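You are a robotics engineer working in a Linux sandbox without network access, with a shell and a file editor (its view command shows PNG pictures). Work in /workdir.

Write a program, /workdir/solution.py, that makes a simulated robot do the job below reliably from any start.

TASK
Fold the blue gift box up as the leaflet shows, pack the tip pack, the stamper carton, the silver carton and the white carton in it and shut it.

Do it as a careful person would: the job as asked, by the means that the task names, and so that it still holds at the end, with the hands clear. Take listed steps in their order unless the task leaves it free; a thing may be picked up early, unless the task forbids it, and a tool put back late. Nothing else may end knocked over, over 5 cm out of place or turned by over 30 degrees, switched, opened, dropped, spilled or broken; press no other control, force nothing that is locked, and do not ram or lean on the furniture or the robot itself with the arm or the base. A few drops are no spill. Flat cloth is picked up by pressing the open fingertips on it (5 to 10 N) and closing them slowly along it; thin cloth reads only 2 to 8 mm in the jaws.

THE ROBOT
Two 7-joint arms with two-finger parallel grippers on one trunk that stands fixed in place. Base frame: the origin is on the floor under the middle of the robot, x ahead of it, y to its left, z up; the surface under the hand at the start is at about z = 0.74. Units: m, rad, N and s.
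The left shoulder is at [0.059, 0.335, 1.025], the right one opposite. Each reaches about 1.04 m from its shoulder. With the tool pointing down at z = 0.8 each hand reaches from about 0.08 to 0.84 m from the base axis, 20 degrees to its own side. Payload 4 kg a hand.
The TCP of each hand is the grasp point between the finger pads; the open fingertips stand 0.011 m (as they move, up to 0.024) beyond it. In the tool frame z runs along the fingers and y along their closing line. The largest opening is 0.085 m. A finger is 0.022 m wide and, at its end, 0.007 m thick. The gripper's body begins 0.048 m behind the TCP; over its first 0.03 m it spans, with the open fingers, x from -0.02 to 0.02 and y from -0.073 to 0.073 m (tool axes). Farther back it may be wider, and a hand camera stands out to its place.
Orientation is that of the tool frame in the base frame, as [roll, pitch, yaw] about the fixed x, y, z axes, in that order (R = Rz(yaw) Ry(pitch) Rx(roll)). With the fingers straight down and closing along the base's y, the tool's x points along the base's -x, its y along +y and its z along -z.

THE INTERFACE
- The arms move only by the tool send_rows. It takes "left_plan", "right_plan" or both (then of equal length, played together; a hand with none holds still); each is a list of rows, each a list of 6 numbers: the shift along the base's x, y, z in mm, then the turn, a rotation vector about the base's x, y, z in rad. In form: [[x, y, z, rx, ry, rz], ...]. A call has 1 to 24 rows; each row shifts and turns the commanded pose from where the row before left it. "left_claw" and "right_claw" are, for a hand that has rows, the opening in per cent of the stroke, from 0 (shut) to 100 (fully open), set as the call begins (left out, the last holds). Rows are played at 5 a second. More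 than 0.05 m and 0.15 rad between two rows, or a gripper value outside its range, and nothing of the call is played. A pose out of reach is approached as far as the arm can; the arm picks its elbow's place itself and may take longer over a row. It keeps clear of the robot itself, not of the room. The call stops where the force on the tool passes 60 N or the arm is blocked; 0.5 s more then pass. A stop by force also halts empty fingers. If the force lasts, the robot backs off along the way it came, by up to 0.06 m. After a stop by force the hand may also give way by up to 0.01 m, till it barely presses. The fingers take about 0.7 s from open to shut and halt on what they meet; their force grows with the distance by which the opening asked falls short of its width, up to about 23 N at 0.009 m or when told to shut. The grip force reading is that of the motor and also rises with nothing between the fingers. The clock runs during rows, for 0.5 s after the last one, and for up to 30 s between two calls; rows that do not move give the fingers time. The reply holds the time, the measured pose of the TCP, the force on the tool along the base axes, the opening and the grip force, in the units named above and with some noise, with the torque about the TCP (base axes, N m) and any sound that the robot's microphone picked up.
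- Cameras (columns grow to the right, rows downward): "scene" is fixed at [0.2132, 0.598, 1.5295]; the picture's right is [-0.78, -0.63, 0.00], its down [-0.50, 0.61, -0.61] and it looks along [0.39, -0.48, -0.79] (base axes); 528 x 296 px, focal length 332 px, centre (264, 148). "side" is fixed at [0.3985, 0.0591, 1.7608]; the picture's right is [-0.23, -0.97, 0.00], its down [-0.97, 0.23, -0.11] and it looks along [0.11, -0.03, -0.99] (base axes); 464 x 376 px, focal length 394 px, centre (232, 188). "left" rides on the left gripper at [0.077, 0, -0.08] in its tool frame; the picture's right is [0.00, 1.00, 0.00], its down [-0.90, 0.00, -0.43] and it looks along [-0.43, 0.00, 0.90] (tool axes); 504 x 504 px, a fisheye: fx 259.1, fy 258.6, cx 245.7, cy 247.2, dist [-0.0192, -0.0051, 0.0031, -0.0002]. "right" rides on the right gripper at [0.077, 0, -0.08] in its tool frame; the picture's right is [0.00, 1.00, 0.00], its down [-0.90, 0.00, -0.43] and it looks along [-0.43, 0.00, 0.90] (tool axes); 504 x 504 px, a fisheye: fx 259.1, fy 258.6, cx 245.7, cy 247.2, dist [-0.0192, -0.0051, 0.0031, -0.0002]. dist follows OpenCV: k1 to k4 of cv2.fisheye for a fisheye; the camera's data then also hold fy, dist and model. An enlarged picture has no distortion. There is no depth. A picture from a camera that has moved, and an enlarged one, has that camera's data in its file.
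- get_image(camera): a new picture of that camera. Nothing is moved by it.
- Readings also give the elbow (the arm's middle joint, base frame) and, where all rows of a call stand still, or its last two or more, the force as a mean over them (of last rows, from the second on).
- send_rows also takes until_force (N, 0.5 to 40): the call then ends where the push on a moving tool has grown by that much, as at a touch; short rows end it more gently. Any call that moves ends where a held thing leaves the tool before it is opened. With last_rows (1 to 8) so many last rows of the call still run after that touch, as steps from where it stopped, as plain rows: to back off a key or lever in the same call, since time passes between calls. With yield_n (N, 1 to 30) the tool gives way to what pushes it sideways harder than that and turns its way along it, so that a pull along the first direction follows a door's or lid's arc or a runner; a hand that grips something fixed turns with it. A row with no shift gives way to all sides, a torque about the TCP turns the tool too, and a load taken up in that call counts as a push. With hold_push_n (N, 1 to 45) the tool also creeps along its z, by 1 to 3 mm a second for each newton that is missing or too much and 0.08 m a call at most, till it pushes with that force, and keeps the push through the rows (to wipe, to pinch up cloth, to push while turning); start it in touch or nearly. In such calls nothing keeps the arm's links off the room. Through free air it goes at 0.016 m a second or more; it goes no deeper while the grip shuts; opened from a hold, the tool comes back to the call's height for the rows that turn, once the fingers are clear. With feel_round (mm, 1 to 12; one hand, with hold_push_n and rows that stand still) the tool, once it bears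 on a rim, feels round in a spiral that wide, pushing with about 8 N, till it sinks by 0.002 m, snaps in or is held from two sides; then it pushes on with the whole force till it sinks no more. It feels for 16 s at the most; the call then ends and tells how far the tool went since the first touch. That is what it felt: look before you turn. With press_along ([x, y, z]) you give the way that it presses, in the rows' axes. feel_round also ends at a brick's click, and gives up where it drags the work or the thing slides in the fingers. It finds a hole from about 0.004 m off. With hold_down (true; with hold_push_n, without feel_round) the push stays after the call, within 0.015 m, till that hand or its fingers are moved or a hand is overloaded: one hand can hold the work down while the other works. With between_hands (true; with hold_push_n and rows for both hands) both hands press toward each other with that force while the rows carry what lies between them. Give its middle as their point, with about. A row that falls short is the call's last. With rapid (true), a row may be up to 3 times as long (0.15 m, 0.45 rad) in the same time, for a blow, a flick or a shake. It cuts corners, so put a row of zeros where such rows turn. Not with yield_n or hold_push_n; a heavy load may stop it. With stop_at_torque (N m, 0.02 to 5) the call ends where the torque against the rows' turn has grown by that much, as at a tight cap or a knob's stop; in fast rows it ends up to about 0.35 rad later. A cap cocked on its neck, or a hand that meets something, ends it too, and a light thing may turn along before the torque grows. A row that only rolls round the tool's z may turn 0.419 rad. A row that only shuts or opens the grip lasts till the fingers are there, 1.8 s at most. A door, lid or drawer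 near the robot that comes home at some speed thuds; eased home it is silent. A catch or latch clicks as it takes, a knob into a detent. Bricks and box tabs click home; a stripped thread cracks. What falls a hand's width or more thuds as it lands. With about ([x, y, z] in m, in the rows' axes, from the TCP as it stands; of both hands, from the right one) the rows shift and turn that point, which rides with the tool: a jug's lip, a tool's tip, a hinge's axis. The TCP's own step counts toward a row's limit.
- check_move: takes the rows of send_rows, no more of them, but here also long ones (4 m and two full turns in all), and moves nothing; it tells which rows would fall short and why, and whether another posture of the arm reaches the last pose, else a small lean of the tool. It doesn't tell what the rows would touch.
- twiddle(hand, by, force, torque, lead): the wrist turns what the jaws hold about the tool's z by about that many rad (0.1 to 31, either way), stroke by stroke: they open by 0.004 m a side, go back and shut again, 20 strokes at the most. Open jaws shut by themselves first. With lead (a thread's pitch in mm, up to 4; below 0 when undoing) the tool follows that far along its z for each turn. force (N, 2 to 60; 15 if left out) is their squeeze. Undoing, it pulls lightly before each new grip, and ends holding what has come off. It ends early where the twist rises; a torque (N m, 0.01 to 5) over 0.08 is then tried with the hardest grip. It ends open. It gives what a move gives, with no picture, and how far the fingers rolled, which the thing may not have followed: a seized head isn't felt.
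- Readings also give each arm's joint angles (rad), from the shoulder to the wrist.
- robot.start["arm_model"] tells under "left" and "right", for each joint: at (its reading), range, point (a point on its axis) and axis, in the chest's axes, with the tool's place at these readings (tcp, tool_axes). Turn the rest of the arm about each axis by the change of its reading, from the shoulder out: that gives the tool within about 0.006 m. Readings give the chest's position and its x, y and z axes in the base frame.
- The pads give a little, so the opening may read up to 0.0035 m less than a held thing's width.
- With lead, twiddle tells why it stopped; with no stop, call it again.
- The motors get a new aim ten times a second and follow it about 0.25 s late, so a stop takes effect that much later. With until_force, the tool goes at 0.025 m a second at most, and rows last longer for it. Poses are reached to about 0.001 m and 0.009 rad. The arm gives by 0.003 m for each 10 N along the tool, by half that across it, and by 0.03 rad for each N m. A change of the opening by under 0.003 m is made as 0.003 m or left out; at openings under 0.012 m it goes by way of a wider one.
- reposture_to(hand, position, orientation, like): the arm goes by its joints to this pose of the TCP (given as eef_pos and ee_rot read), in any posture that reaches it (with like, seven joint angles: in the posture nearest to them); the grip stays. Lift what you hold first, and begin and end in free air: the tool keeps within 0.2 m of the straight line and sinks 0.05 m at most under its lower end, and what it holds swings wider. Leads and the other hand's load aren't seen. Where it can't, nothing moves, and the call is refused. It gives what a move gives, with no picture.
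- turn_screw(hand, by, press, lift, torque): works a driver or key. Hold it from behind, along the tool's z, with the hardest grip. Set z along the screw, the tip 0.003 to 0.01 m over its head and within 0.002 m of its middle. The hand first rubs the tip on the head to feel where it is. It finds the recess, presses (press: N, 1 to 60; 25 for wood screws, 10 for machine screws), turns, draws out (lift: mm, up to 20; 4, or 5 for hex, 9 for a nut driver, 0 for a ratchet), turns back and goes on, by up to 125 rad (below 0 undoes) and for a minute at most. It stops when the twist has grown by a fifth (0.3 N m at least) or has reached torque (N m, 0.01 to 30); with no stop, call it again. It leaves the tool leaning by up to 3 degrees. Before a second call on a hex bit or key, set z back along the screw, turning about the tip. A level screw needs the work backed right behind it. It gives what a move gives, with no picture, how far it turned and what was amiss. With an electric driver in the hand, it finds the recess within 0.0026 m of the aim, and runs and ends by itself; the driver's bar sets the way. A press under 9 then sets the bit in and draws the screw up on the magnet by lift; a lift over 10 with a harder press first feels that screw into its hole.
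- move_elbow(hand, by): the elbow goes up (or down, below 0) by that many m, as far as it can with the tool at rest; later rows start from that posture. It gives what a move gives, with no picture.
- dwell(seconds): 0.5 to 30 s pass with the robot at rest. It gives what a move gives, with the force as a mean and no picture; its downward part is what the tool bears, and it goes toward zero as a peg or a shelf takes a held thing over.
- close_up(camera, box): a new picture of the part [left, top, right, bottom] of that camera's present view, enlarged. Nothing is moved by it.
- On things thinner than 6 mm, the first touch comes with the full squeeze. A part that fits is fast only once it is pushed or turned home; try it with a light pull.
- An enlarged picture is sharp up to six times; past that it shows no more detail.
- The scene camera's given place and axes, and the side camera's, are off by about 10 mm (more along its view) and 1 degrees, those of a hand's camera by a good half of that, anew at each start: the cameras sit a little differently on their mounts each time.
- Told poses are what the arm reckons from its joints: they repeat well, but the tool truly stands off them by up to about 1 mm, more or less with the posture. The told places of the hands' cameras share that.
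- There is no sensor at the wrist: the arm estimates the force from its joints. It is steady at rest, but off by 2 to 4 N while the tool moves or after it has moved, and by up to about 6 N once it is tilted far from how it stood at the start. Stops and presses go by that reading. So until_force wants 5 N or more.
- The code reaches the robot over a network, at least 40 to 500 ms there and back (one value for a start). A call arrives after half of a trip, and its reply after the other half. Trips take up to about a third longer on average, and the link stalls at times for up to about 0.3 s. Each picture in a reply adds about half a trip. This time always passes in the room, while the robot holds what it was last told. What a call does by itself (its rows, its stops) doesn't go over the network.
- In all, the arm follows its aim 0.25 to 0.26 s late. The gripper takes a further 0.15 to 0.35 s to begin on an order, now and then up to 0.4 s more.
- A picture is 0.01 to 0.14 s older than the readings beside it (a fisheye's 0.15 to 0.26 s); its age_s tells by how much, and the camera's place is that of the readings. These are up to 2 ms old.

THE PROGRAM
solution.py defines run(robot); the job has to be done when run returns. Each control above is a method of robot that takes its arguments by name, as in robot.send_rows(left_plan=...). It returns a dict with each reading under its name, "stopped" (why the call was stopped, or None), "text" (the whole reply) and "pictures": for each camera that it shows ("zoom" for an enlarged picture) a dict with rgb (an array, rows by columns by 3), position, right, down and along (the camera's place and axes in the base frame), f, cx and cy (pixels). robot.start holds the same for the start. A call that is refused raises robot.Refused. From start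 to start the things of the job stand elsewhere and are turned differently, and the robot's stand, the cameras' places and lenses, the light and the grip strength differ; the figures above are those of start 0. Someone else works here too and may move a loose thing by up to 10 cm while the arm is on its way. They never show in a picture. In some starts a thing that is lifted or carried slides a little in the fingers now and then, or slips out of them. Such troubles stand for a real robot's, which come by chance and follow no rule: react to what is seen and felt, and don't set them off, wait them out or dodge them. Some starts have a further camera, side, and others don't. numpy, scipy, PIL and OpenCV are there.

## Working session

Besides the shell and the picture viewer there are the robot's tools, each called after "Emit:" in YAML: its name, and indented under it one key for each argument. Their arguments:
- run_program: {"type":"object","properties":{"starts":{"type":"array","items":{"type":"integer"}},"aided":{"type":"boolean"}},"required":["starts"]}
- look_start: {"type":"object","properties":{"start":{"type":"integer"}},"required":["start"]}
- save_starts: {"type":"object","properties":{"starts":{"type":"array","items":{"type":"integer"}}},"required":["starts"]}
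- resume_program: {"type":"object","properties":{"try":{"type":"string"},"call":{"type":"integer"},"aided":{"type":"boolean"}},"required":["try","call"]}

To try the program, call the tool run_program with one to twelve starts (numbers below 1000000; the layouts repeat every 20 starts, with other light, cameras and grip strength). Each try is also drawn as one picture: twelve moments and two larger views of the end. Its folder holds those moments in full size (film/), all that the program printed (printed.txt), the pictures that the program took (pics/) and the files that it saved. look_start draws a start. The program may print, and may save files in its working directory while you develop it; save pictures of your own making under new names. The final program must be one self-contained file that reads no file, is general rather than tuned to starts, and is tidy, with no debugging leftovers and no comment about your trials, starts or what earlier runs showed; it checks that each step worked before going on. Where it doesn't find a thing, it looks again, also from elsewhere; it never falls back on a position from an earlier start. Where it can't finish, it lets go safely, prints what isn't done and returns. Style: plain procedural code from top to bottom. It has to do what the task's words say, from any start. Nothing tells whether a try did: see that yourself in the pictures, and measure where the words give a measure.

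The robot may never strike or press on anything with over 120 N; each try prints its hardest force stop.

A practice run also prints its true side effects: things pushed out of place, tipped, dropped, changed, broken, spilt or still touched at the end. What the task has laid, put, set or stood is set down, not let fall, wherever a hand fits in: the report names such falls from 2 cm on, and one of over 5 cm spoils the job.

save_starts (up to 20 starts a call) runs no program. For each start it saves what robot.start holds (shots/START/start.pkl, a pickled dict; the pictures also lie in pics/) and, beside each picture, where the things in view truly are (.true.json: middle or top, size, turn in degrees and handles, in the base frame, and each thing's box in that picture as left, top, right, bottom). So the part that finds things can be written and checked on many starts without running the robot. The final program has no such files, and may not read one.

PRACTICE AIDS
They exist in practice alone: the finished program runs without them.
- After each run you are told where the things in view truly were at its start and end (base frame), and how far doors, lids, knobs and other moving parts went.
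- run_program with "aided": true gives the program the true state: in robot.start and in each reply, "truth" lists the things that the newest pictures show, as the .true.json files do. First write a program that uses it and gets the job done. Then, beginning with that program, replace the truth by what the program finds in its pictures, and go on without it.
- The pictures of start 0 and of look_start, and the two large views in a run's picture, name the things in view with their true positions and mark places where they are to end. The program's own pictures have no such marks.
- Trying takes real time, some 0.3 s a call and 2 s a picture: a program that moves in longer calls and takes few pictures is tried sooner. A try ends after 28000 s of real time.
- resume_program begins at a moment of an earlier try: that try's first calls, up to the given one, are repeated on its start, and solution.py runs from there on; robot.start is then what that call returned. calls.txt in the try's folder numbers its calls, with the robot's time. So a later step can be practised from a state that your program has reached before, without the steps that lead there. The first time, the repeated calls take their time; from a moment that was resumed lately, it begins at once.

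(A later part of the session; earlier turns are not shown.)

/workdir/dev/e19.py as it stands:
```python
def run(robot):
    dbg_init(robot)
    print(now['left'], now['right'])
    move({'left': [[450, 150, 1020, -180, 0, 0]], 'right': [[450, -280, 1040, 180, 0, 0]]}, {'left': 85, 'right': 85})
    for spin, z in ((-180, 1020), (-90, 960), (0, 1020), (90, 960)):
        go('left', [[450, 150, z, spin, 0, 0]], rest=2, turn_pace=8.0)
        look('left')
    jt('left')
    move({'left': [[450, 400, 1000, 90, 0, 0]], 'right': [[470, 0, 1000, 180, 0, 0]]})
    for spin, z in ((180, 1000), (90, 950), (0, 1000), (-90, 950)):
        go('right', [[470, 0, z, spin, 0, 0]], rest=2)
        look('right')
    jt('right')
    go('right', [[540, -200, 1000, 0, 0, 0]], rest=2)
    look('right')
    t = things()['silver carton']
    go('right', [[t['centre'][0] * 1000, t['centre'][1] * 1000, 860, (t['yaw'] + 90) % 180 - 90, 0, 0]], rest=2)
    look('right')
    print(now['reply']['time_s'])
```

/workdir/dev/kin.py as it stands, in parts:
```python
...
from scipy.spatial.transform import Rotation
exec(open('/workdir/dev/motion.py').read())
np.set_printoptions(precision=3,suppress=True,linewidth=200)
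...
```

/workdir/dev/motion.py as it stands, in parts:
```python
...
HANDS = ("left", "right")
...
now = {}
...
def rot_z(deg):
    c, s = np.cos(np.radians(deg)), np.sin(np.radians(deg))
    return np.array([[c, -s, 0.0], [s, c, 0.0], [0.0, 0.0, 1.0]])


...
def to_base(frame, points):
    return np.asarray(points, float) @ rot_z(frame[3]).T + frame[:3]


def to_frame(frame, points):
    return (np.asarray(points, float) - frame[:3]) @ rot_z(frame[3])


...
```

View /workdir/view/m.png

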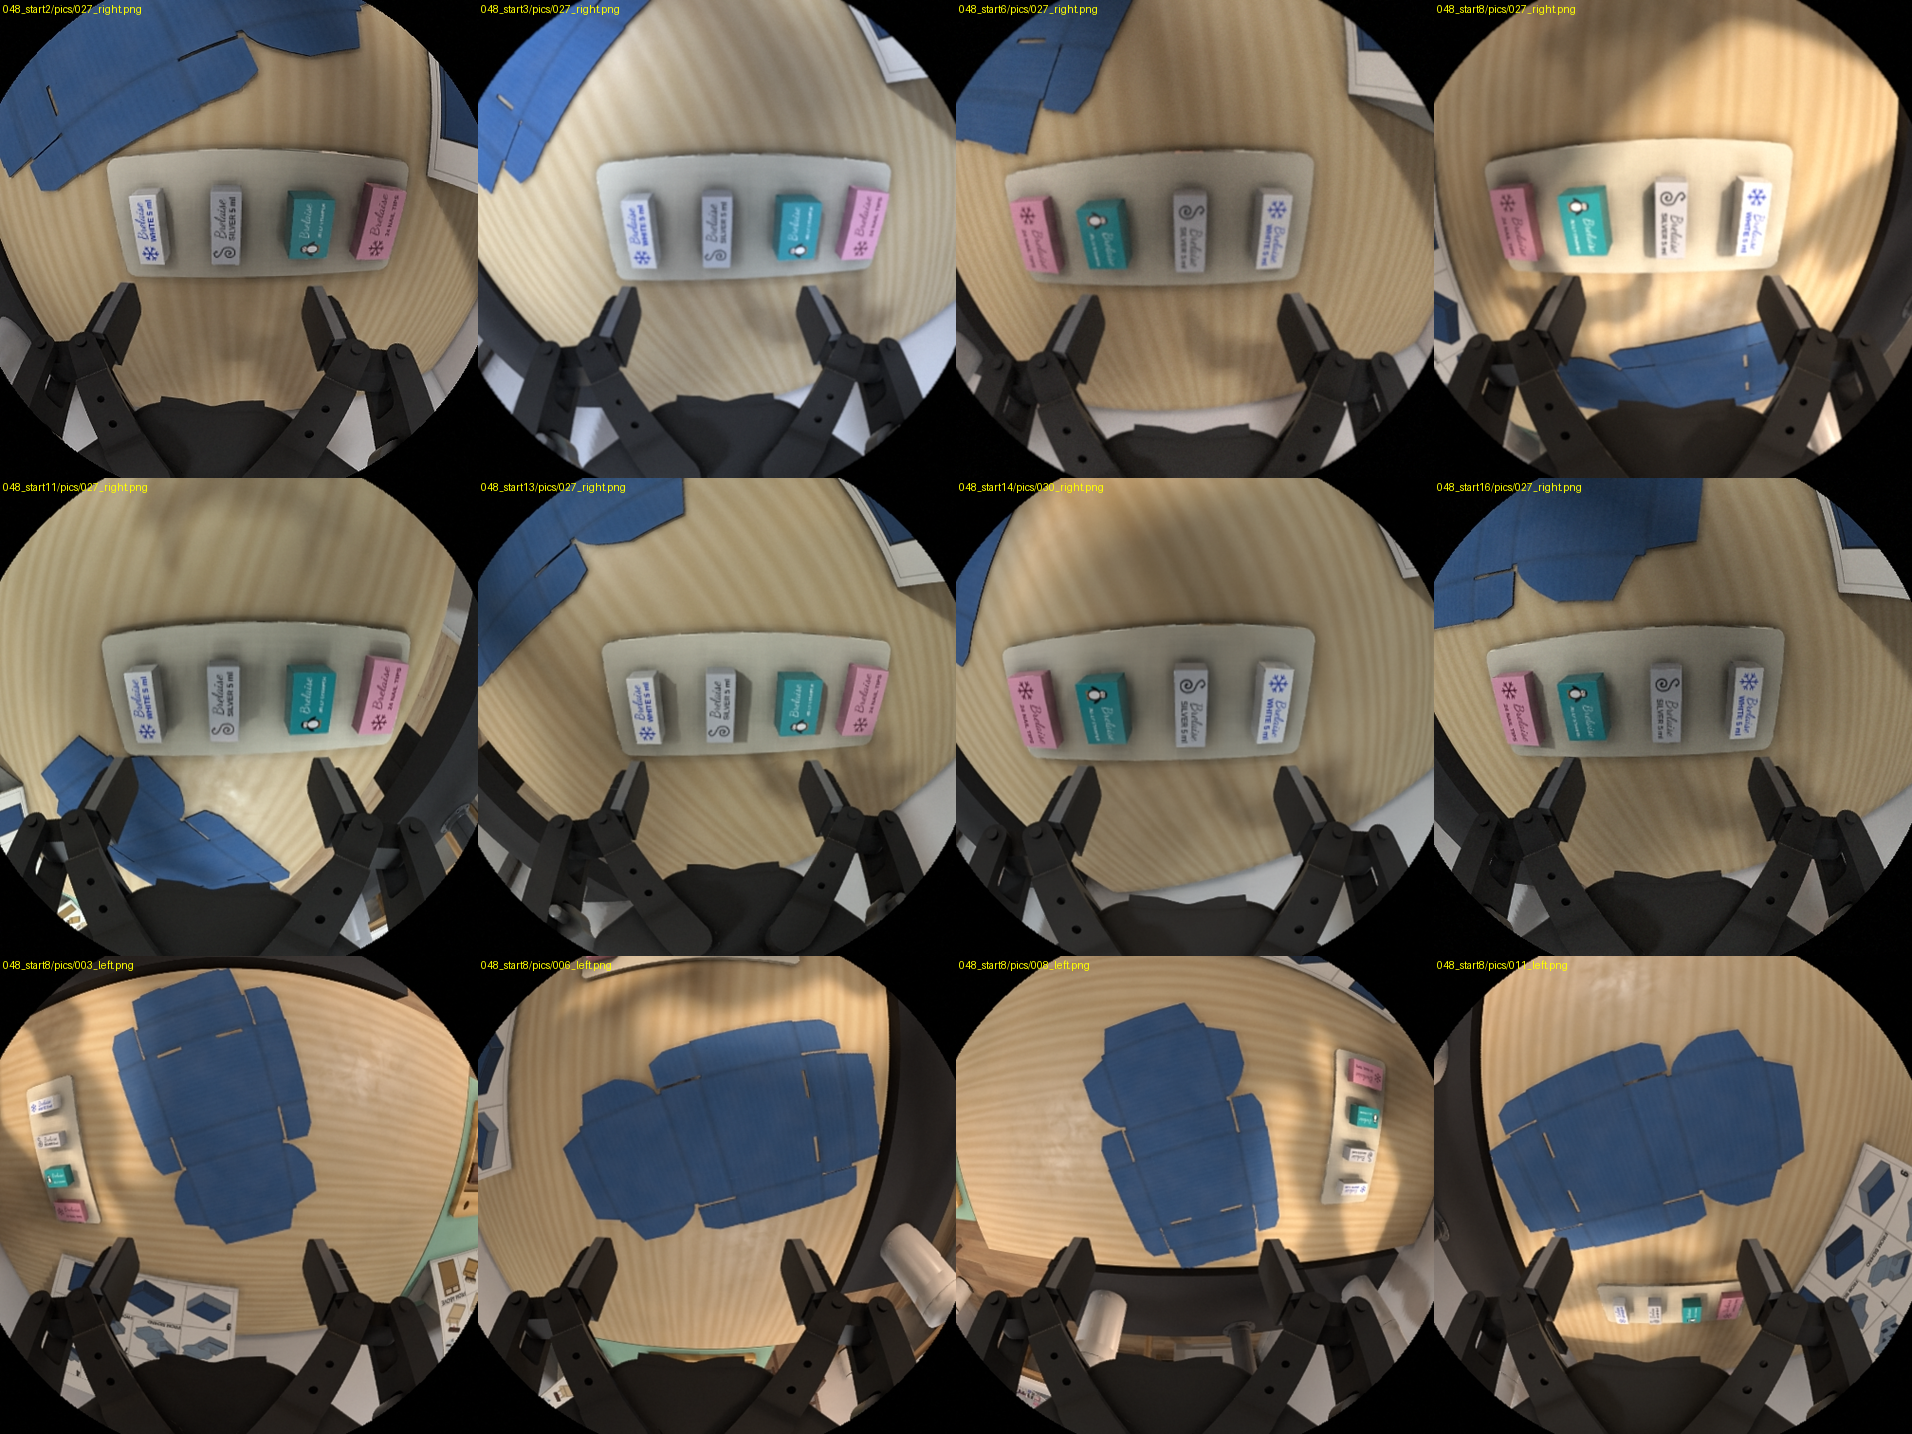

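```bash
cd /workdir && cat > dev/vision.py <<'E'


TABLE = 740.0
CARD = 2.8


def both_halves(half):
    return half + [(-u, v) for u, v in reversed(half)]


def dense(corners, step=5.0):
    corners = np.array(corners, float)
    return np.vstack([np.linspace(a, b, int(np.linalg.norm(b - a) / step) + 1, endpoint=False)
                      for a, b in zip(corners, np.roll(corners, -1, axis=0))])


def die_cut():
    """The flat blank, u to the box's right and v toward its lid: parent, crease, way out from it and outline."""
    panels = {
        "base": (None, (0, 0), (0, 1), both_halves([(81.5, -66.6), (81.5, 66.6)])),
        "front wall": ("base", (0, -66.6), (0, -1), both_halves([(81.0, -66.6), (81.0, -114.7)])),
        "wall top": ("front wall", (0, -114.7), (0, -1), both_halves([(78.7, -114.7), (78.7, -121.3)])),
        "inner wall": ("wall top", (0, -121.3), (0, -1), both_halves(
            [(78.7, -121.3), (75.6, -166.5), (62, -166.5), (60, -169.3), (28, -169.3), (26, -166.5)])),
        "back wall": ("base", (0, 66.6), (0, 1), both_halves([(81.3, 66.6), (81.3, 114.5)])),
        "lid": ("back wall", (0, 114.5), (0, 1), both_halves([(77.9, 114.5), (77.9, 237.8)])),
        "flap": ("lid", (0, 237.8), (0, 1), both_halves([(72.0, 237.8), (60.6, 277.0)]))}
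    for name, sign in (("left", -1), ("right", 1)):
        for part, parent, crease, out, corners in (
                (" side", "base", (81.5, 10), (1, 0), [(81.5, -63.2), (129.5, -63.2), (129.5, 63.2), (81.5, 63.2)]),
                (" back ear", name + " side", (105, 63.2), (0, 1), [(83.5, 63.2), (127.5, 63.2), (127.5, 97.4), (117.8, 117), (83.5, 117)]),
                (" front ear", name + " side", (105, -63.2), (0, -1), [(83.5, -63.2), (127.5, -63.2), (127.5, -102.7), (117.5, -121.7), (83.5, -121.7)]),
                (" wing", "lid", (77, 192), (1, 0), [(77, 120.3), (83.2, 121.7), (91.5, 127.5), (99.5, 136.2), (108, 150), (116, 164.2), (116, 215), (77, 229)])):
            panels[name + part] = (parent, *(np.multiply(points, (sign, 1)) for points in (crease, out, corners)))
    return {name: (parent, np.array(crease, float), np.array(out, float), dense(corners))
            for name, (parent, crease, out, corners) in panels.items()}


PANELS = die_cut()
CREASES = list(PANELS)[1:]


def box_faces(box, angles, eye):
    """The outline of each panel's face that is turned toward the eye, in the base frame."""
    placed, faces = {None: (rot_z(box[3]), box[:3] + [0, 0, CARD / 2])}, []
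    for name, (parent, crease, out, outline) in PANELS.items():
        turn, origin = placed[parent]
        fold = cv2.Rodrigues(np.radians(angles.get(name, 0.0)) * np.array([out[1], -out[0], 0.0]))[0]
        turn, origin = placed[name] = turn @ fold, origin + (turn - turn @ fold)[:, :2] @ crease
        face = outline @ turn[:, :2].T + origin
        faces.append(face + CARD / 2 * np.sign(turn[:, 2] @ (eye - origin)) * turn[:, 2])
    return faces


def eye_of(picture):
    return 1000 * np.array(picture["position"])


def project(picture, points, mount=None):
    """Pixels of points in a hand's fisheye; mount corrects how the camera sits (mm, degrees)."""
    mount = now["mounts"][picture["hand"]] if mount is None else mount
    axes = cv2.Rodrigues(np.radians(mount[3:]))[0] @ np.array([picture["right"], picture["down"], picture["along"]])
    local = (points - eye_of(picture)) @ axes.T + mount[:3]
    across = np.linalg.norm(local[..., :2], axis=-1, keepdims=True) + 1e-9
    angle = np.minimum(np.arctan2(across, local[..., 2:]), 1.5)
    bent = angle * (1 + sum(k * angle ** (2 * i + 2) for i, k in enumerate(picture["dist"])))
    return local[..., :2] / across * bent * [picture["f"], picture["fy"]] + [picture["cx"] - 0.5, picture["cy"] - 0.5]


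def sample(image, pixels):
    pixels = np.atleast_2d(pixels).astype(np.float32)
    return cv2.remap(image, pixels[..., 0], pixels[..., 1], cv2.INTER_LINEAR) if pixels.ndim == 3 else sample(image, pixels[None])[0]


def blueness(picture):
    """About +1 on the box, -1 on the table and 0 on what is grey or black."""
    red, _, blue = cv2.GaussianBlur(picture["rgb"].astype(np.float32), (0, 0), 0.6).transpose(2, 0, 1)
    ratio = (blue - red) / (blue + red + 25)
    grey = np.median(ratio[(ratio < -0.04) & (red > 70)]) + 0.19
    return np.clip((ratio - grey) / 0.25, -1, 1.2) * (np.minimum(red + blue, 50) / 50)


def covered(outlines, shape):
    mask = np.zeros(shape, np.uint8)
    for outline in outlines:
        cv2.fillPoly(mask, [np.round(16 * outline).astype(np.int32)], 1, shift=4)
    return mask.astype(np.float32)


def outward(outline):
    along = np.roll(outline, -1, axis=0) - np.roll(outline, 1, axis=0)
    normals = along[:, ::-1] * [1, -1] / (np.linalg.norm(along, axis=1, keepdims=True) + 1e-9)
    return normals * np.sign(cv2.contourArea(outline.astype(np.float32), True))


def find_edges(shade, outlines, reach):
    """For the points on the rim of the outlines: their numbers, normals and where the picture has that edge."""
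    points, normals = np.vstack(outlines), np.vstack([outward(outline) for outline in outlines])
    mask = covered(outlines, shade.shape)
    rim = np.flatnonzero(sample(mask, points + 2.5 * normals) + sample(mask, points + 4 * normals) < 0.2)
    offsets = np.arange(-reach - 4, reach + 4.1, 0.5)
    profile = sample(shade, points[rim, None] + offsets[:, None] * normals[rim, None])
    windows = np.lib.stride_tricks.sliding_window_view(profile, 17, axis=1)
    inside, outside = windows[..., 3:8].mean(-1), windows[..., 9:14].mean(-1)
    step = inside - outside
    best = np.clip(step.argmax(1), 1, step.shape[1] - 2)
    before, peak, after = (step[np.arange(len(rim)), best + i] for i in (-1, 0, 1))
    found = (peak > 0.6) & (peak >= np.maximum(before, after)) & (windows[np.arange(len(rim)), best, 9:].min(-1) < -0.25)
    offset = offsets[best + 8] + 0.25 * (after - before) / (2 * peak - before - after + 1e-6)
    rim = rim[found]
    return rim, normals[rim], points[rim] + offset[found, None] * normals[rim]


def fit(shades, outlines_for, start, slack, reaches):
    """Move the numbers from start, by about slack, till outlines_for(numbers, i) lies on the edges of each shade."""
    change = np.zeros(len(start))
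    for reach in reaches:
        edges = [find_edges(shade, outlines_for(start + slack * change, i), reach) for i, shade in enumerate(shades)]

        def misses(change):
            return np.concatenate([((np.vstack(outlines_for(start + slack * change, i))[rim] - seen) * normals).sum(1)
                                   for i, (rim, normals, seen) in enumerate(edges)])
        miss = misses(change)
        slope = np.array([(misses(change + step) - miss) / 0.01 for step in 0.01 * np.eye(len(start))]).T
        step, spread_px = np.zeros(len(start)), max(0.5, reach / 5)
        for _ in range(8):
            weight = 0.3 / (spread_px ** 2 + (miss + slope @ step) ** 2)
            step = -np.linalg.solve(slope.T * weight @ slope + np.eye(len(start)), slope.T @ (weight * miss) + change)
        change += step
    close = np.abs(miss + slope @ step) < 1.0
    return start + slack * change, [int(part.sum()) for part in np.split(close, np.cumsum([len(edge[0]) for edge in edges])[:-1])]


def from_above(pictures, shades, height, step, area=(120, -520, 900, 560)):
    """The mean of the shades laid on a level plane; rows run along y and columns along x."""
    grid = np.stack(np.meshgrid(np.arange(area[0], area[2], step), np.arange(area[1], area[3], step), [height]), -1)[:, :, 0]
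    total, weight = 0.0, 0.3
    for picture, shade in zip(pictures, shades):
        pixels = project(picture, grid)
        sees = (np.linalg.norm(pixels - [picture["cx"], picture["cy"]], axis=-1) < 240) & (pixels[..., 1] < picture["cy"] + 45)
        total, weight = total + sees * sample(shade, pixels), weight + sees
    return (total / weight).astype(np.float32), grid


def best_match(plan, grid, outlines, yaws, rim):
    """Where the outlines, turned by one of the yaws, cover most of the plan and their rim least."""
    step = grid[0, 1, 0] - grid[0, 0, 0]
    half = int((np.abs(np.vstack(outlines)).max() * 1.25 + rim) / step) + 2
    best = (-np.inf, None)
    for yaw in yaws:
        shape = covered([outline @ rot_z(yaw)[:2, :2].T / step + half for outline in outlines], (2 * half + 1,) * 2)
        around = cv2.dilate(shape, np.ones((2 * int(rim / step) + 1,) * 2)) - shape
        score = cv2.filter2D(plan, -1, shape / shape.sum() - around / around.sum(), borderType=cv2.BORDER_CONSTANT)
        at = np.unravel_index(score.argmax(), score.shape)
        best = max(best, (score[at], [*grid[at], yaw]), key=lambda match: match[0])
    return best[0], np.array(best[1])


def find_blank(pictures):
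    """The flat blank's place and how each hand's camera really sits, from pictures taken at different turns."""
    shades = [blueness(picture) for picture in pictures]
    plan, grid = from_above(pictures, shades, TABLE, 5.0)
    score, box = best_match(plan, grid, [panel[3] for panel in PANELS.values()], range(-180, 180, 4), 25)

    def unpack(numbers):
        return np.insert(numbers[:3], 2, TABLE), dict(zip(HANDS, numbers[3:].reshape(2, 6)))

    def outlines(numbers, i):
        box, mounts = unpack(numbers)
        return [project(pictures[i], face, mounts[pictures[i]["hand"]]) for face in box_faces(box, {}, eye_of(pictures[i]))]
    numbers, counts = fit(shades, outlines, np.append(box[[0, 1, 3]], np.zeros(12)), np.array([20, 20, 5] + 2 * [5, 5, 5, 0.7, 0.7, 0.7]), (14, 10, 6, 3, 2))
    return score, counts, *unpack(numbers)
E
cat > tools/vt.py <<'E'
import sys,glob,json,time,re
src=open('/workdir/dev/motion.py').read()+open('/workdir/dev/vision.py').read()
exec(src)
np.set_printoptions(precision=1, suppress=True, linewidth=200)
def load(f):
    d=json.load(open(f.replace('.png','.json')))
    d['rgb']=cv2.imread(f)[:,:,::-1].copy(); d['hand']='left' if 'left' in f.split('/')[-1] else 'right'; d['file']=f
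    return d
def hand_pics(run):
    return [load(f) for f in sorted(glob.glob(f'/workdir/runs/{run}/pics/*.png')) if re.search(r'/(?!000)\d+_(left|right)',f)]
def draw(pic,outlines,k=2,col=(255,0,0)):
    im=cv2.resize(pic['rgb'],None,fx=k,fy=k,interpolation=cv2.INTER_CUBIC)
    for o in outlines: cv2.polylines(im,[np.round(16*((o+0.5)*k-0.5)).astype(np.int32)],True,col,1,cv2.LINE_AA,4)
    return im
def save(ims,cols,f='/workdir/view/m.png'):
    while len(ims)%cols: ims=ims+[np.zeros_like(ims[0])]
    cv2.imwrite(f,np.vstack([np.hstack(ims[i:i+cols]) for i in range(0,len(ims),cols)])[:,:,::-1])
def truth(s):
    th={}
    for g in glob.glob(f'/workdir/shots/{s%20}/pics/*.true.json'):
        for t in json.load(open(g))['things']: th[t['name']]=t
    return th
now['mounts']={h:np.zeros(6) for h in HANDS}
E
cat > tools/t1.py <<'E'
exec(open('/workdir/tools/vt.py').read())
for s in (2,3,6,8,11,13,14,16):
    P=hand_pics(f'048_start{s}')[:8]; now['mounts']={h:np.zeros(6) for h in HANDS}
    t=time.time(); score,counts,box,m=find_blank(P); b=truth(s)['blue gift box']
    print(s,f'{score:.2f} {time.time()-t:.1f}s',counts,box[:2]-1000*np.array(b['centre'][:2]),round(box[3]-b['yaw'],2),m['left'],m['right'])
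    for h,Q in (('left',P[:4]),('right',P[4:])):
        _,c,bb,mm=find_blank(Q); print('    ',h,bb-box,mm[h])
E
python3 tools/t1.py
```

```text
2 1.63 3.9s [292, 287, 294, 268, 289, 278, 285, 261] [ 0.1 -0.3] -0.53 [ 0.9  6.4  4.2 -0.1  0.  -0.2] [-6.2  1.5  2.7 -0.2 -0.2  0.4]
     left [ 0.1 -0.1  0.   0.1] [ 1.   6.4  4.2 -0.1 -0.  -0.1]
     right [ 0.3  0.3  0.  -0.2] [-6.5  1.5  2.7 -0.2 -0.1  0.2]
3 1.63 3.5s [289, 277, 294, 281, 279, 233, 283, 249] [-0.4 -0.1] -0.35 [ 0.9  2.3  9.7  0.3  0.3 -0.5] [ 4.6  3.2  9.3 -0.2 -0.1  0.3]
     left [ 0.3 -0.1  0.   0.5] [ 1.5  2.3  9.7  0.3  0.1 -0.1]
     right [ 0.8  0.2  0.  -0.4] [ 4.1  3.2  9.3 -0.2  0.1 -0.1]
6 1.57 3.6s [274, 231, 295, 279, 276, 173, 285, 242] [-0.3  0.3] -0.46 [-1.2 -1.7  4.2  0.8  0.5 -0.5] [-1.1  3.  -5.  -0.8  0.6 -0.8]
     left [-0.1 -0.4  0.   0.7] [-0.2 -1.5  4.   0.8  0.1  0.1]
     right [-2.6  0.3  0.   1. ] [ 0.3  3.  -4.9 -0.8  0.2  0.1]
8 1.58 4.1s [293, 255, 287, 269, 287, 200, 257, 238] [-0.1  0.8] -0.4 [-5.7  0.1  2.3 -0.  -0.7  0.4] [ 2.1 -3.2 -3.1  0.3 -0.   0.2]
     left [-0.2  0.6  0.  -0.5] [-6.2  0.   2.2 -0.  -0.5 -0.1]
     right [ 0.5  0.4  0.  -0.2] [ 1.7 -3.2 -3.   0.3  0.1 -0. ]
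11 1.59 3.6s [264, 275, 278, 256, 291, 223, 292, 240] [-1.5 -0.1] 0.7 [ 4.3 -5.2 -4.1  0.2 -0.4  0.6] [-5.5 -0.5 -3.2  0.4 -0.1  0.2]
     left [ 0.5 -0.6  0.  -0.7] [ 2.9 -5.5 -4.3  0.1 -0.  -0. ]
     right [ 0.2  0.5  0.  -0.2] [-5.6 -0.1 -3.1  0.5 -0.1  0.1]
13 1.51 4.0s [287, 278, 223, 279, 264, 221, 252, 271] [-0.   0.4] 0.13 [-2.9  2.  -6.8  0.5  0.2  0.8] [ 7.1  3.8 13.   0.3  0.3  0.2]
     left [ 0.2 -1.   0.  -0.6] [-3.7  2.  -6.7  0.5  0.5  0.2]
     right [ 1.1 -0.3  0.  -0.4] [ 6.6  3.8 13.1  0.3  0.5 -0.1]
14 1.56 4.2s [263, 245, 270, 250, 236, 176, 267, 239] [0.2 0.9] -0.27 [-0.6 -5.3 10.5 -0.2 -0.5 -0.2] [-1.4  1.3 -6.8 -0.4 -0.2  0. ]
     left [-0.2 -0.3  0.   0. ] [-0.6 -5.1 10.4 -0.2 -0.5 -0.2]
     right [-0.1  0.3  0.   0.1] [-0.8  1.1 -6.5 -0.4 -0.2  0. ]
16 1.58 4.1s [261, 267, 278, 245, 284, 195, 249, 229] [0.6 0.2] 0.11 [-7.4  4.4  9.6  0.2 -0.2 -0.4] [-0.3 -1.2  2.6 -0.4 -0.1 -0.3]
     left [-0.7 -0.1  0.   0.5] [-7.   4.9  9.3  0.3 -0.3  0. ]
     right [-0.6 -0.9  0.   0.3] [ 0.  -1.1  2.5 -0.4 -0.2 -0. ]
```

```bash
cd /workdir && cat > tools/t2.py <<'E'
exec(open('/workdir/tools/vt.py').read())
ims=[]
for s in (2,3,6,8,11,13,14,16):
    A=hand_pics(f'048_start{s}'); now['mounts']={h:np.zeros(6) for h in HANDS}
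    score,counts,box,now['mounts']=find_blank(A[:8]); th=truth(s)
    for pic in A[8:10]:
        out=[]
        rgb=pic['rgb'].astype(np.float32)
        for n in ('tip pack','stamper carton','silver carton','white carton','board','wood','box'):
            t=th.get(n,th['silver carton']); c=1000*np.array(t['centre']); sz=1000*np.array(t['size']); c[2]+=sz[2]/2
            g=np.stack(np.meshgrid(np.linspace(-.42,.42,15)*sz[0],np.linspace(-.4,.4,9)*sz[1],[0]),-1).reshape(-1,3)
            if n=='board': g=g*[1,.5,1]+[0,31,-22]
            if n=='wood': g=g*[.3,5,1]+[80,0,-30]
            if n=='box': c=box[:3]
            q=project(pic,g@rot_z(t['yaw']).T+c); v=np.array([sample(rgb[...,k].copy(),q) for k in range(3)]).T
            m=np.median(v,0); out.append(f"{n[:3]}{m.round().astype(int)}{(m[2]-m[0])/(m[2]+m[0]+25):+.2f}/{(2*m[1]-m[0]-m[2])/(2*m[1]+m[0]+m[2]+50):+.2f}")
        print(s,' '.join(out))
    if s in (6,8,3):
        for pic in A[8:10]:
            r,g,b=cv2.GaussianBlur(pic['rgb'].astype(np.float32),(0,0),0.6).transpose(2,0,1); ratio=(b-r)/(b+r+25)
            ims.append(np.repeat(np.clip(128+600*(ratio+0.03),0,255).astype(np.uint8)[60:360,:,None],3,2))
save(ims,2)
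E
python3 tools/t2.py
```

```text
2 tip[133  87 102]-0.12/-0.13 sta[22 86 90]+0.49/+0.18 sil[111 109 113]+0.01/-0.01 whi[149 151 168]+0.05/-0.02 boa[115 109 100]-0.06/+0.01 woo[153 138 114]-0.14/+0.01 box[ 53  81 122]+0.34/-0.03
2 tip[143  98 112]-0.11/-0.12 sta[ 49 103 109]+0.33/+0.12 sil[129 129 134]+0.02/-0.01 whi[164 165 177]+0.04/-0.02 boa[124 117 106]-0.07/+0.01 woo[156 136 105]-0.18/+0.02 box[ 55  84 126]+0.35/-0.03
3 tip[187 140 180]-0.02/-0.13 sta[ 34 130 154]+0.56/+0.14 sil[119 128 146]+0.09/-0.01 whi[151 162 193]+0.11/-0.03 boa[108 110 110]+0.01/+0.00 woo[138 127 110]-0.10/+0.01 box[ 65 108 174]+0.41/-0.05
3 tip[206 160 202]-0.01/-0.11 sta[ 62 153 179]+0.44/+0.11 sil[145 155 176]+0.09/-0.02 whi[183 193 223]+0.09/-0.02 boa[131 132 132]+0.00/+0.00 woo[155 142 123]-0.10/+0.01 box[0 1 0]+0.01/+0.01
6 tip[162 108 125]-0.12/-0.13 sta[28 91 94]+0.45/+0.17 sil[103 100 101]-0.01/-0.01 whi[136 134 145]+0.03/-0.02 boa[94 87 76]-0.09/+0.01 woo[118  98  74]-0.20/+0.01 box[ 46  68 100]+0.32/-0.03
6 tip[180 124 141]-0.11/-0.12 sta[ 43 106 109]+0.37/+0.14 sil[122 118 121]-0.00/-0.01 whi[159 158 166]+0.02/-0.01 boa[107  99  87]-0.09/+0.01 woo[133 112  85]-0.20/+0.01 box[0 0 0]+0.00/+0.00
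8 tip[151  96 108]-0.15/-0.14 sta[ 49 167 163]+0.48/+0.20 sil[212 201 194]-0.04/-0.01 whi[234 228 241]+0.02/-0.02 boa[224 204 176]-0.11/+0.01 woo[231 192 141]-0.23/+0.01 box[ 57  84 121]+0.32/-0.03
8 tip[161 107 120]-0.14/-0.12 sta[ 71 182 178]+0.39/+0.17 sil[227 216 210]-0.04/-0.01 whi[247 246 253]+0.01/-0.01 boa[241 220 186]-0.12/+0.01 woo[254 221 171]-0.19/+0.02 box[ 59  86 125]+0.32/-0.03
11 tip[182 131 153]-0.08/-0.11 sta[ 29 116 123]+0.53/+0.19 sil[125 131 136]+0.04/+0.00 whi[148 152 166]+0.05/-0.01 boa[109 109  98]-0.05/+0.02 woo[137 124  95]-0.17/+0.03 box[ 44  70 103]+0.34/-0.02
11 tip[185 133 155]-0.08/-0.11 sta[ 25 116 124]+0.57/+0.19 sil[136 143 148]+0.04/+0.00 whi[157 161 164]+0.02/+0.00 boa[115 115 103]-0.05/+0.02 woo[142 129  98]-0.16/+0.03 box[ 46  73 107]+0.34/-0.02
13 tip[179 132 150]-0.08/-0.10 sta[ 44 127 134]+0.44/+0.16 sil[142 147 152]+0.03/-0.00 whi[156 160 167]+0.03/-0.00 boa[128 126 113]-0.06/+0.02 woo[163 148 116]-0.16/+0.03 box[38 59 85]+0.32/-0.01
13 tip[181 133 151]-0.08/-0.10 sta[ 49 132 139]+0.42/+0.15 sil[147 154 157]+0.03/+0.00 whi[163 166 172]+0.02/-0.01 boa[128 126 113]-0.06/+0.02 woo[161 145 112]-0.16/+0.03 box[1 0 1]+0.01/-0.00
14 tip[169 118 138]-0.09/-0.12 sta[20 93 97]+0.54/+0.19 sil[117 119 123]+0.03/-0.00 whi[141 147 162]+0.07/-0.01 boa[105 101  89]-0.07/+0.02 woo[114 100  77]-0.17/+0.02 box[ 64  97 140]+0.33/-0.02
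14 tip[177 124 146]-0.09/-0.12 sta[ 34 101 106]+0.43/+0.16 sil[129 132 136]+0.02/-0.00 whi[161 167 177]+0.04/-0.01 boa[109 106  95]-0.06/+0.02 woo[125 109  84]-0.17/+0.02 box[0 0 0]+0.00/+0.00
16 tip[190 133 156]-0.09/-0.12 sta[ 28 102 107]+0.49/+0.18 sil[109 109 112]+0.01/-0.01 whi[132 134 141]+0.03/-0.01 boa[95 91 81]-0.07/+0.01 woo[110  95  72]-0.18/+0.02 box[ 59  92 136]+0.35/-0.03
16 tip[184 129 151]-0.09/-0.12 sta[ 36 103 108]+0.42/+0.15 sil[110 112 115]+0.02/-0.00 whi[135 137 141]+0.02/-0.01 boa[93 89 79]-0.07/+0.02 woo[108  93  71]-0.18/+0.02 box[0 0 0]-0.00/-0.00
```

View /workdir/view/m.png

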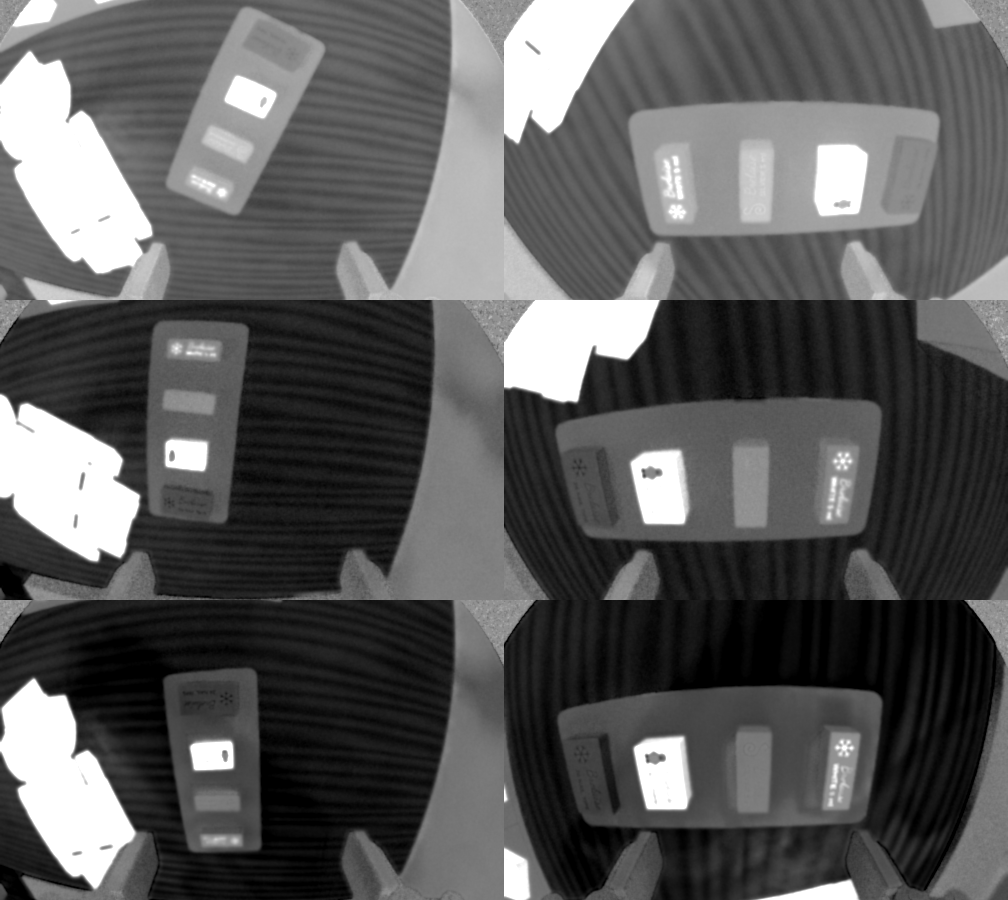

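```bash
cd /workdir && python3 - <<'E'
s=open('dev/vision.py').read()
s=s.replace('''"base": (None, (0, 0), (0, 1), both''','''"base": (None, (0, 66.6), (0, -1), both''').replace('''"back wall": ("base", (0, 66.6)''','''"back wall": (None, (0, 66.6)''')
s=s.replace('CREASES = list(PANELS)[1:]\n','ITEMS = {"tip pack": (70, 40, 17), "stamper carton": (52, 34, 24), "silver carton": (62, 23, 22), "white carton": (62, 23, 22)}\n')
a=s.index('def blueness'); b=s.index('def covered')
s=s[:a]+'''def photo(hand):
    return with_colours(dict(now["robot"].get_image(camera=hand)["pictures"][hand], hand=hand))


def with_colours(picture):
    """Adds how much bluer than the table's wood each pixel is, how green and how well lit."""
    red, green, blue = cv2.GaussianBlur(picture["rgb"].astype(np.float32), (0, 0), 0.6).transpose(2, 0, 1)
    ratio = (blue - red) / (blue + red + 25)
    warm = ratio[(ratio < -0.04) & (red > 70)]
    wood = np.percentile(warm, 45) if warm.size > 500 else -0.17
    return dict(picture, tint=ratio - np.float32(wood), green=(2 * green - red - blue) / (2 * green + red + blue + 50),
                lit=np.minimum(red + green + blue, 75) / 75)


def shade_of(picture, name):
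    """About +1 where the colour is the named thing's, -1 on what it lies on and 0 where that can't be told."""
    tint, green = picture["tint"], picture["green"]
    if name == "box":
        shade = np.minimum((tint - 0.19) / 0.25, (0.1 - green) / 0.05)
    elif name == "clutter":
        shade = np.maximum(np.minimum(tint - 0.06, 0.36 - tint), np.abs(green) - 0.08) / 0.04
    elif name == "tip pack":
        shade = (-0.065 - green) / 0.05
    elif name == "stamper carton":
        shade = (green - 0.08) / 0.06
    else:
        board = np.median(tint[(tint > 0.065) & (tint < 0.15)])
        shade = np.minimum.reduce([(tint - board - 0.043) / 0.04, (0.38 - tint) / 0.12, (0.07 - np.abs(green)) / 0.03])
    return np.clip(shade, -1, 1) * picture["lit"]


'''+s[b:]
s=s.replace('shades = [blueness(picture) for picture in pictures]','shades = [shade_of(picture, "box") for picture in pictures]')
s+='''

def item_faces(place, size):
    corners = np.array([(-1, -1, 1), (1, -1, 1), (1, 1, 1), (-1, 1, 1)]) / 2
    faces = [np.roll(corners * (1, 1, side), axis, axis=1) for axis in range(3) for side in (1, -1)]
    return [to_base(place, dense(face * size + (0, 0, size[2] / 2), 4.0)) for face in faces]


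def rough_items(pictures, name, area, count=1):
    """Places where something of the item's colour and size lies, the likeliest first."""
    plan, grid = from_above(pictures, [shade_of(picture, name) for picture in pictures], TABLE + 22, 2.0, area)
    outline = np.array([(-1, -1), (1, -1), (1, 1), (-1, 1)]) * ITEMS[name][:2] / 2
    places = []
    for _ in range(count):
        score, place = best_match(plan, grid, [outline], range(-90, 90, 6), 10)
        print('      rough', name, round(float(score), 2), place)  # dbg
        if score > 0.7:
            places.append(place - [0, 0, 17, 0])
            plan[(np.abs(to_frame(place, grid)[..., :2]) < outline[2] + 4).all(-1)] = -1
    return places


def fit_item(pictures, name, place):
    """The item's place (the middle of its underside) and its size as it lies, or None if it isn't there."""
    shades, best = [shade_of(picture, name) for picture in pictures], (0.45, None)
    for size in {ITEMS[name], tuple(np.take(ITEMS[name], [0, 2, 1])), tuple(np.take(ITEMS[name], [1, 2, 0]))}:
        def outlines(numbers, i):
            return [project(pictures[i], face) for face in item_faces(numbers, size)]
        found, _ = fit(shades, outlines, place, np.array([10.0, 10.0, 5.0, 10.0]), (12, 6, 3, 2))
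        shares = []
        for i, shade in enumerate(shades):
            shape = covered(outlines(found, i), shade.shape)
            near = cv2.dilate(shape, np.ones((9, 9))) * (shade > 0)
            shares.append((shape * near).sum() / (np.maximum(shape, near).sum() + 1))
        print('      size', size, found, np.round(shares, 2).tolist())  # dbg
        best = max(best, (min(shares) + 0.03 * (size == ITEMS[name]), (found, size)), key=lambda match: match[0])
    return best[1]
'''
open('dev/vision.py','w').write(s)
s=open('tools/vt.py').read().replace("d['file']=f\n    return d","d['file']=f\n    return with_colours(d)")
open('tools/vt.py','w').write(s)
E
cat > tools/t3.py <<'E'
exec(open('/workdir/tools/vt.py').read())
ims=[]
import builtins
for s in (2,3,6,8,11,13,14,16):
    A=hand_pics(f'048_start{s}'); now['mounts']={h:np.zeros(6) for h in HANDS}
    score,counts,box,now['mounts']=find_blank(A[:8]); th=truth(s)
    plan,grid=from_above(A[:8],[shade_of(p,'clutter') for p in A[:8]],TABLE+8,5.0)
    ims.append(cv2.resize(np.repeat((128+127*plan).astype(np.uint8).T[::-1,::-1,None],3,2),None,fx=2,fy=2))
    t0=time.time(); log=[]
    print=lambda *a: log.append(' '.join(map(str,a)))
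    out=[]
    for n in list(ITEMS)[:3]:
        for p in rough_items(A[8:9],n,(200,-480,860,100),3 if n.startswith('sil') else 2):
            r=fit_item(A[8:10],n,p)
            if r is None: out.append(f'{n[:3]} none'); continue
            t=min((th[k] for k in ITEMS),key=lambda t:np.linalg.norm(1000*np.array(t['centre'][:2])-r[0][:2]))
            out.append(f"{t['name'][:3]} {r[0]-[*(1000*np.array(t['centre'][:2])),748,(t['yaw']-r[0][3]+90)%180-90+r[0][3]]} {'' if r[1]==ITEMS[n] else r[1]}")
    print=builtins.print
    print(s,f'{time.time()-t0:.1f}s',' '.join(out)); print('     ',[l.split()[3] for l in log if 'rough' in l],[l[l.rindex('['):] for l in log if 'size' in l][:12])
save(ims,4)
E
python3 tools/t3.py
```

```text
2 5.9s tip [ 0.4 -0.5 -0.  -0.8]  sta [ 0.4 -0.9 -0.4  0.1]  whi [-1.2 -2.  -3.2 -0.7]  sil [ 0.8 -1.6 -1.9 -0.3] 
      ['1.38', '0.27', '1.24', '0.27', '0.99', '0.87', '0.33'] ['[0.6800000071525574, 0.8500000238418579]', '[0.9700000286102295, 0.9200000166893005]', '[0.6800000071525574, 0.44999998807907104]', '[0.8299999833106995, 0.7099999785423279]', '[0.7300000190734863, 0.7599999904632568]', '[0.699999988079071, 0.6499999761581421]', '[0.4399999976158142, 0.6299999952316284]', '[0.23000000417232513, 0.25999999046325684]', '[0.4399999976158142, 0.6299999952316284]', '[0.6399999856948853, 0.9300000071525574]', '[0.41999998688697815, 0.7900000214576721]', '[0.6299999952316284, 0.9599999785423279]']
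3 5.3s tip [ 1.7 -0.6  0.6  1. ]  sta [ 4.5 -1.2 -8.2  0.3] (np.int64(52), np.int64(24), np.int64(34)) sil [ 0.9  0.2  2.7 -0.5]  whi [-0.6 -0.9 -2.6  0.3] 
      ['1.37', '0.27', '1.15', '0.27', '1.21', '0.98', '0.38'] ['[0.7200000286102295, 0.8500000238418579]', '[0.9599999785423279, 0.9300000071525574]', '[0.6899999976158142, 0.5899999737739563]', '[0.8199999928474426, 0.6299999952316284]', '[0.6600000262260437, 0.6700000166893005]', '[0.7400000095367432, 0.550000011920929]', '[0.8999999761581421, 0.8700000047683716]', '[0.49000000953674316, 0.8199999928474426]', '[0.8700000047683716, 0.9100000262260437]', '[0.5299999713897705, 0.6299999952316284]', '[0.27000001072883606, 0.25]', '[0.5299999713897705, 0.6200000047683716]']
6 5.9s tip [-2.6  1.5 -0.8 -1.2]  sta [-1.6 -0.3 -1.9 -1.1]  whi [ 0.4 -2.4 -1.8 -1. ]  sil [-0.  -0.2 -0.2 -0.6] 
      ['1.27', '0.27', '1.2', '0.27', '1.03', '0.83', '0.37'] ['[0.8399999737739563, 0.8299999833106995]', '[0.8999999761581421, 0.9300000071525574]', '[0.6100000143051147, 0.5099999904632568]', '[0.7799999713897705, 0.7799999713897705]', '[0.8199999928474426, 0.7799999713897705]', '[0.6800000071525574, 0.7099999785423279]', '[0.6499999761581421, 0.7200000286102295]', '[0.5600000023841858, 0.4399999976158142]', '[0.6299999952316284, 0.699999988079071]', '[0.699999988079071, 0.8399999737739563]', '[0.550000011920929, 0.7900000214576721]', '[0.6800000071525574, 0.8799999952316284]']
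8 4.0s tip [ 0.4  0.8  0.5 -0.9]  sta [ 0.6  1.6 -1.6 -0.4] 
      ['1.41', '0.27', '1.24', '0.27', '0.41', '0.41', '0.41'] ['[0.7400000095367432, 0.8500000238418579]', '[0.9599999785423279, 0.9300000071525574]', '[0.7200000286102295, 0.5600000023841858]', '[0.800000011920929, 0.8600000143051147]', '[0.8100000023841858, 0.7599999904632568]', '[0.800000011920929, 0.75]']
11 4.4s sta [-1.5  1.  -3.1  0. ]  sil [0.6 0.1 0.3 0.1]  sil none
      ['0.27', '0.27', '1.07', '0.25', '0.85', '0.82', '0.35'] ['[0.8399999737739563, 0.8500000238418579]', '[0.8399999737739563, 0.800000011920929]', '[0.6700000166893005, 0.7699999809265137]', '[0.6000000238418579, 0.7799999713897705]', '[0.4399999976158142, 0.699999988079071]', '[0.5899999737739563, 0.7699999809265137]', '[0.46000000834465027, 0.3499999940395355]', '[0.46000000834465027, 0.28999999165534973]', '[0.44999998807907104, 0.3799999952316284]']
13 5.7s tip [ 1.  -0.9 -2.6  0.3]  sta [ 1.  -0.8 -2.   0.5]  sil [-0.2 -0.3 -0.8  0.3]  sil none
      ['1.11', '0.29', '1.2', '0.26', '1.15', '1.04', '0.37'] ['[0.7300000190734863, 0.8199999928474426]', '[0.9200000166893005, 0.9100000262260437]', '[0.7599999904632568, 0.49000000953674316]', '[0.8700000047683716, 0.8799999952316284]', '[0.7300000190734863, 0.7900000214576721]', '[0.7400000095367432, 0.7599999904632568]', '[0.9100000262260437, 0.8999999761581421]', '[0.6800000071525574, 0.800000011920929]', '[0.8999999761581421, 0.9100000262260437]', '[0.6299999952316284, 0.3799999952316284]', '[0.41999998688697815, 0.28999999165534973]', '[0.6299999952316284, 0.3499999940395355]']
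14 5.9s tip [-2.7  0.3 -3.2 -0.4]  sta [-1.1 -0.9 -2.4 -0.2]  whi [ 0.6 -0.3 -0.7  0.2]  sil [ 1.   0.2  0.3 -0.4] 
      ['1.31', '0.27', '1.21', '0.26', '1.09', '0.97', '0.38'] ['[0.8299999833106995, 0.8600000143051147]', '[0.8899999856948853, 0.9300000071525574]', '[0.5899999737739563, 0.5400000214576721]', '[0.8299999833106995, 0.8199999928474426]', '[0.8799999952316284, 0.7900000214576721]', '[0.6299999952316284, 0.7300000190734863]', '[0.8199999928474426, 0.6800000071525574]', '[0.6100000143051147, 0.47999998927116394]', '[0.7900000214576721, 0.6800000071525574]', '[0.800000011920929, 0.8399999737739563]', '[0.5099999904632568, 0.800000011920929]', '[0.7699999809265137, 0.8600000143051147]']
16 5.0s tip [-0.9 -0.2 -2.2 -0.2]  sta [ 0.1 -1.  -0.5 -0.1]  whi [-0.6  0.3  2.4  0.1] 
      ['1.08', '0.32', '1.14', '0.26', '0.92', '0.69', '0.69'] ['[0.8700000047683716, 0.8299999833106995]', '[0.8700000047683716, 0.9200000166893005]', '[0.5400000214576721, 0.5199999809265137]', '[0.8199999928474426, 0.7799999713897705]', '[0.8600000143051147, 0.8100000023841858]', '[0.5799999833106995, 0.699999988079071]', '[0.550000011920929, 0.6200000047683716]', '[0.4399999976158142, 0.44999998807907104]', '[0.5299999713897705, 0.6000000238418579]']
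```

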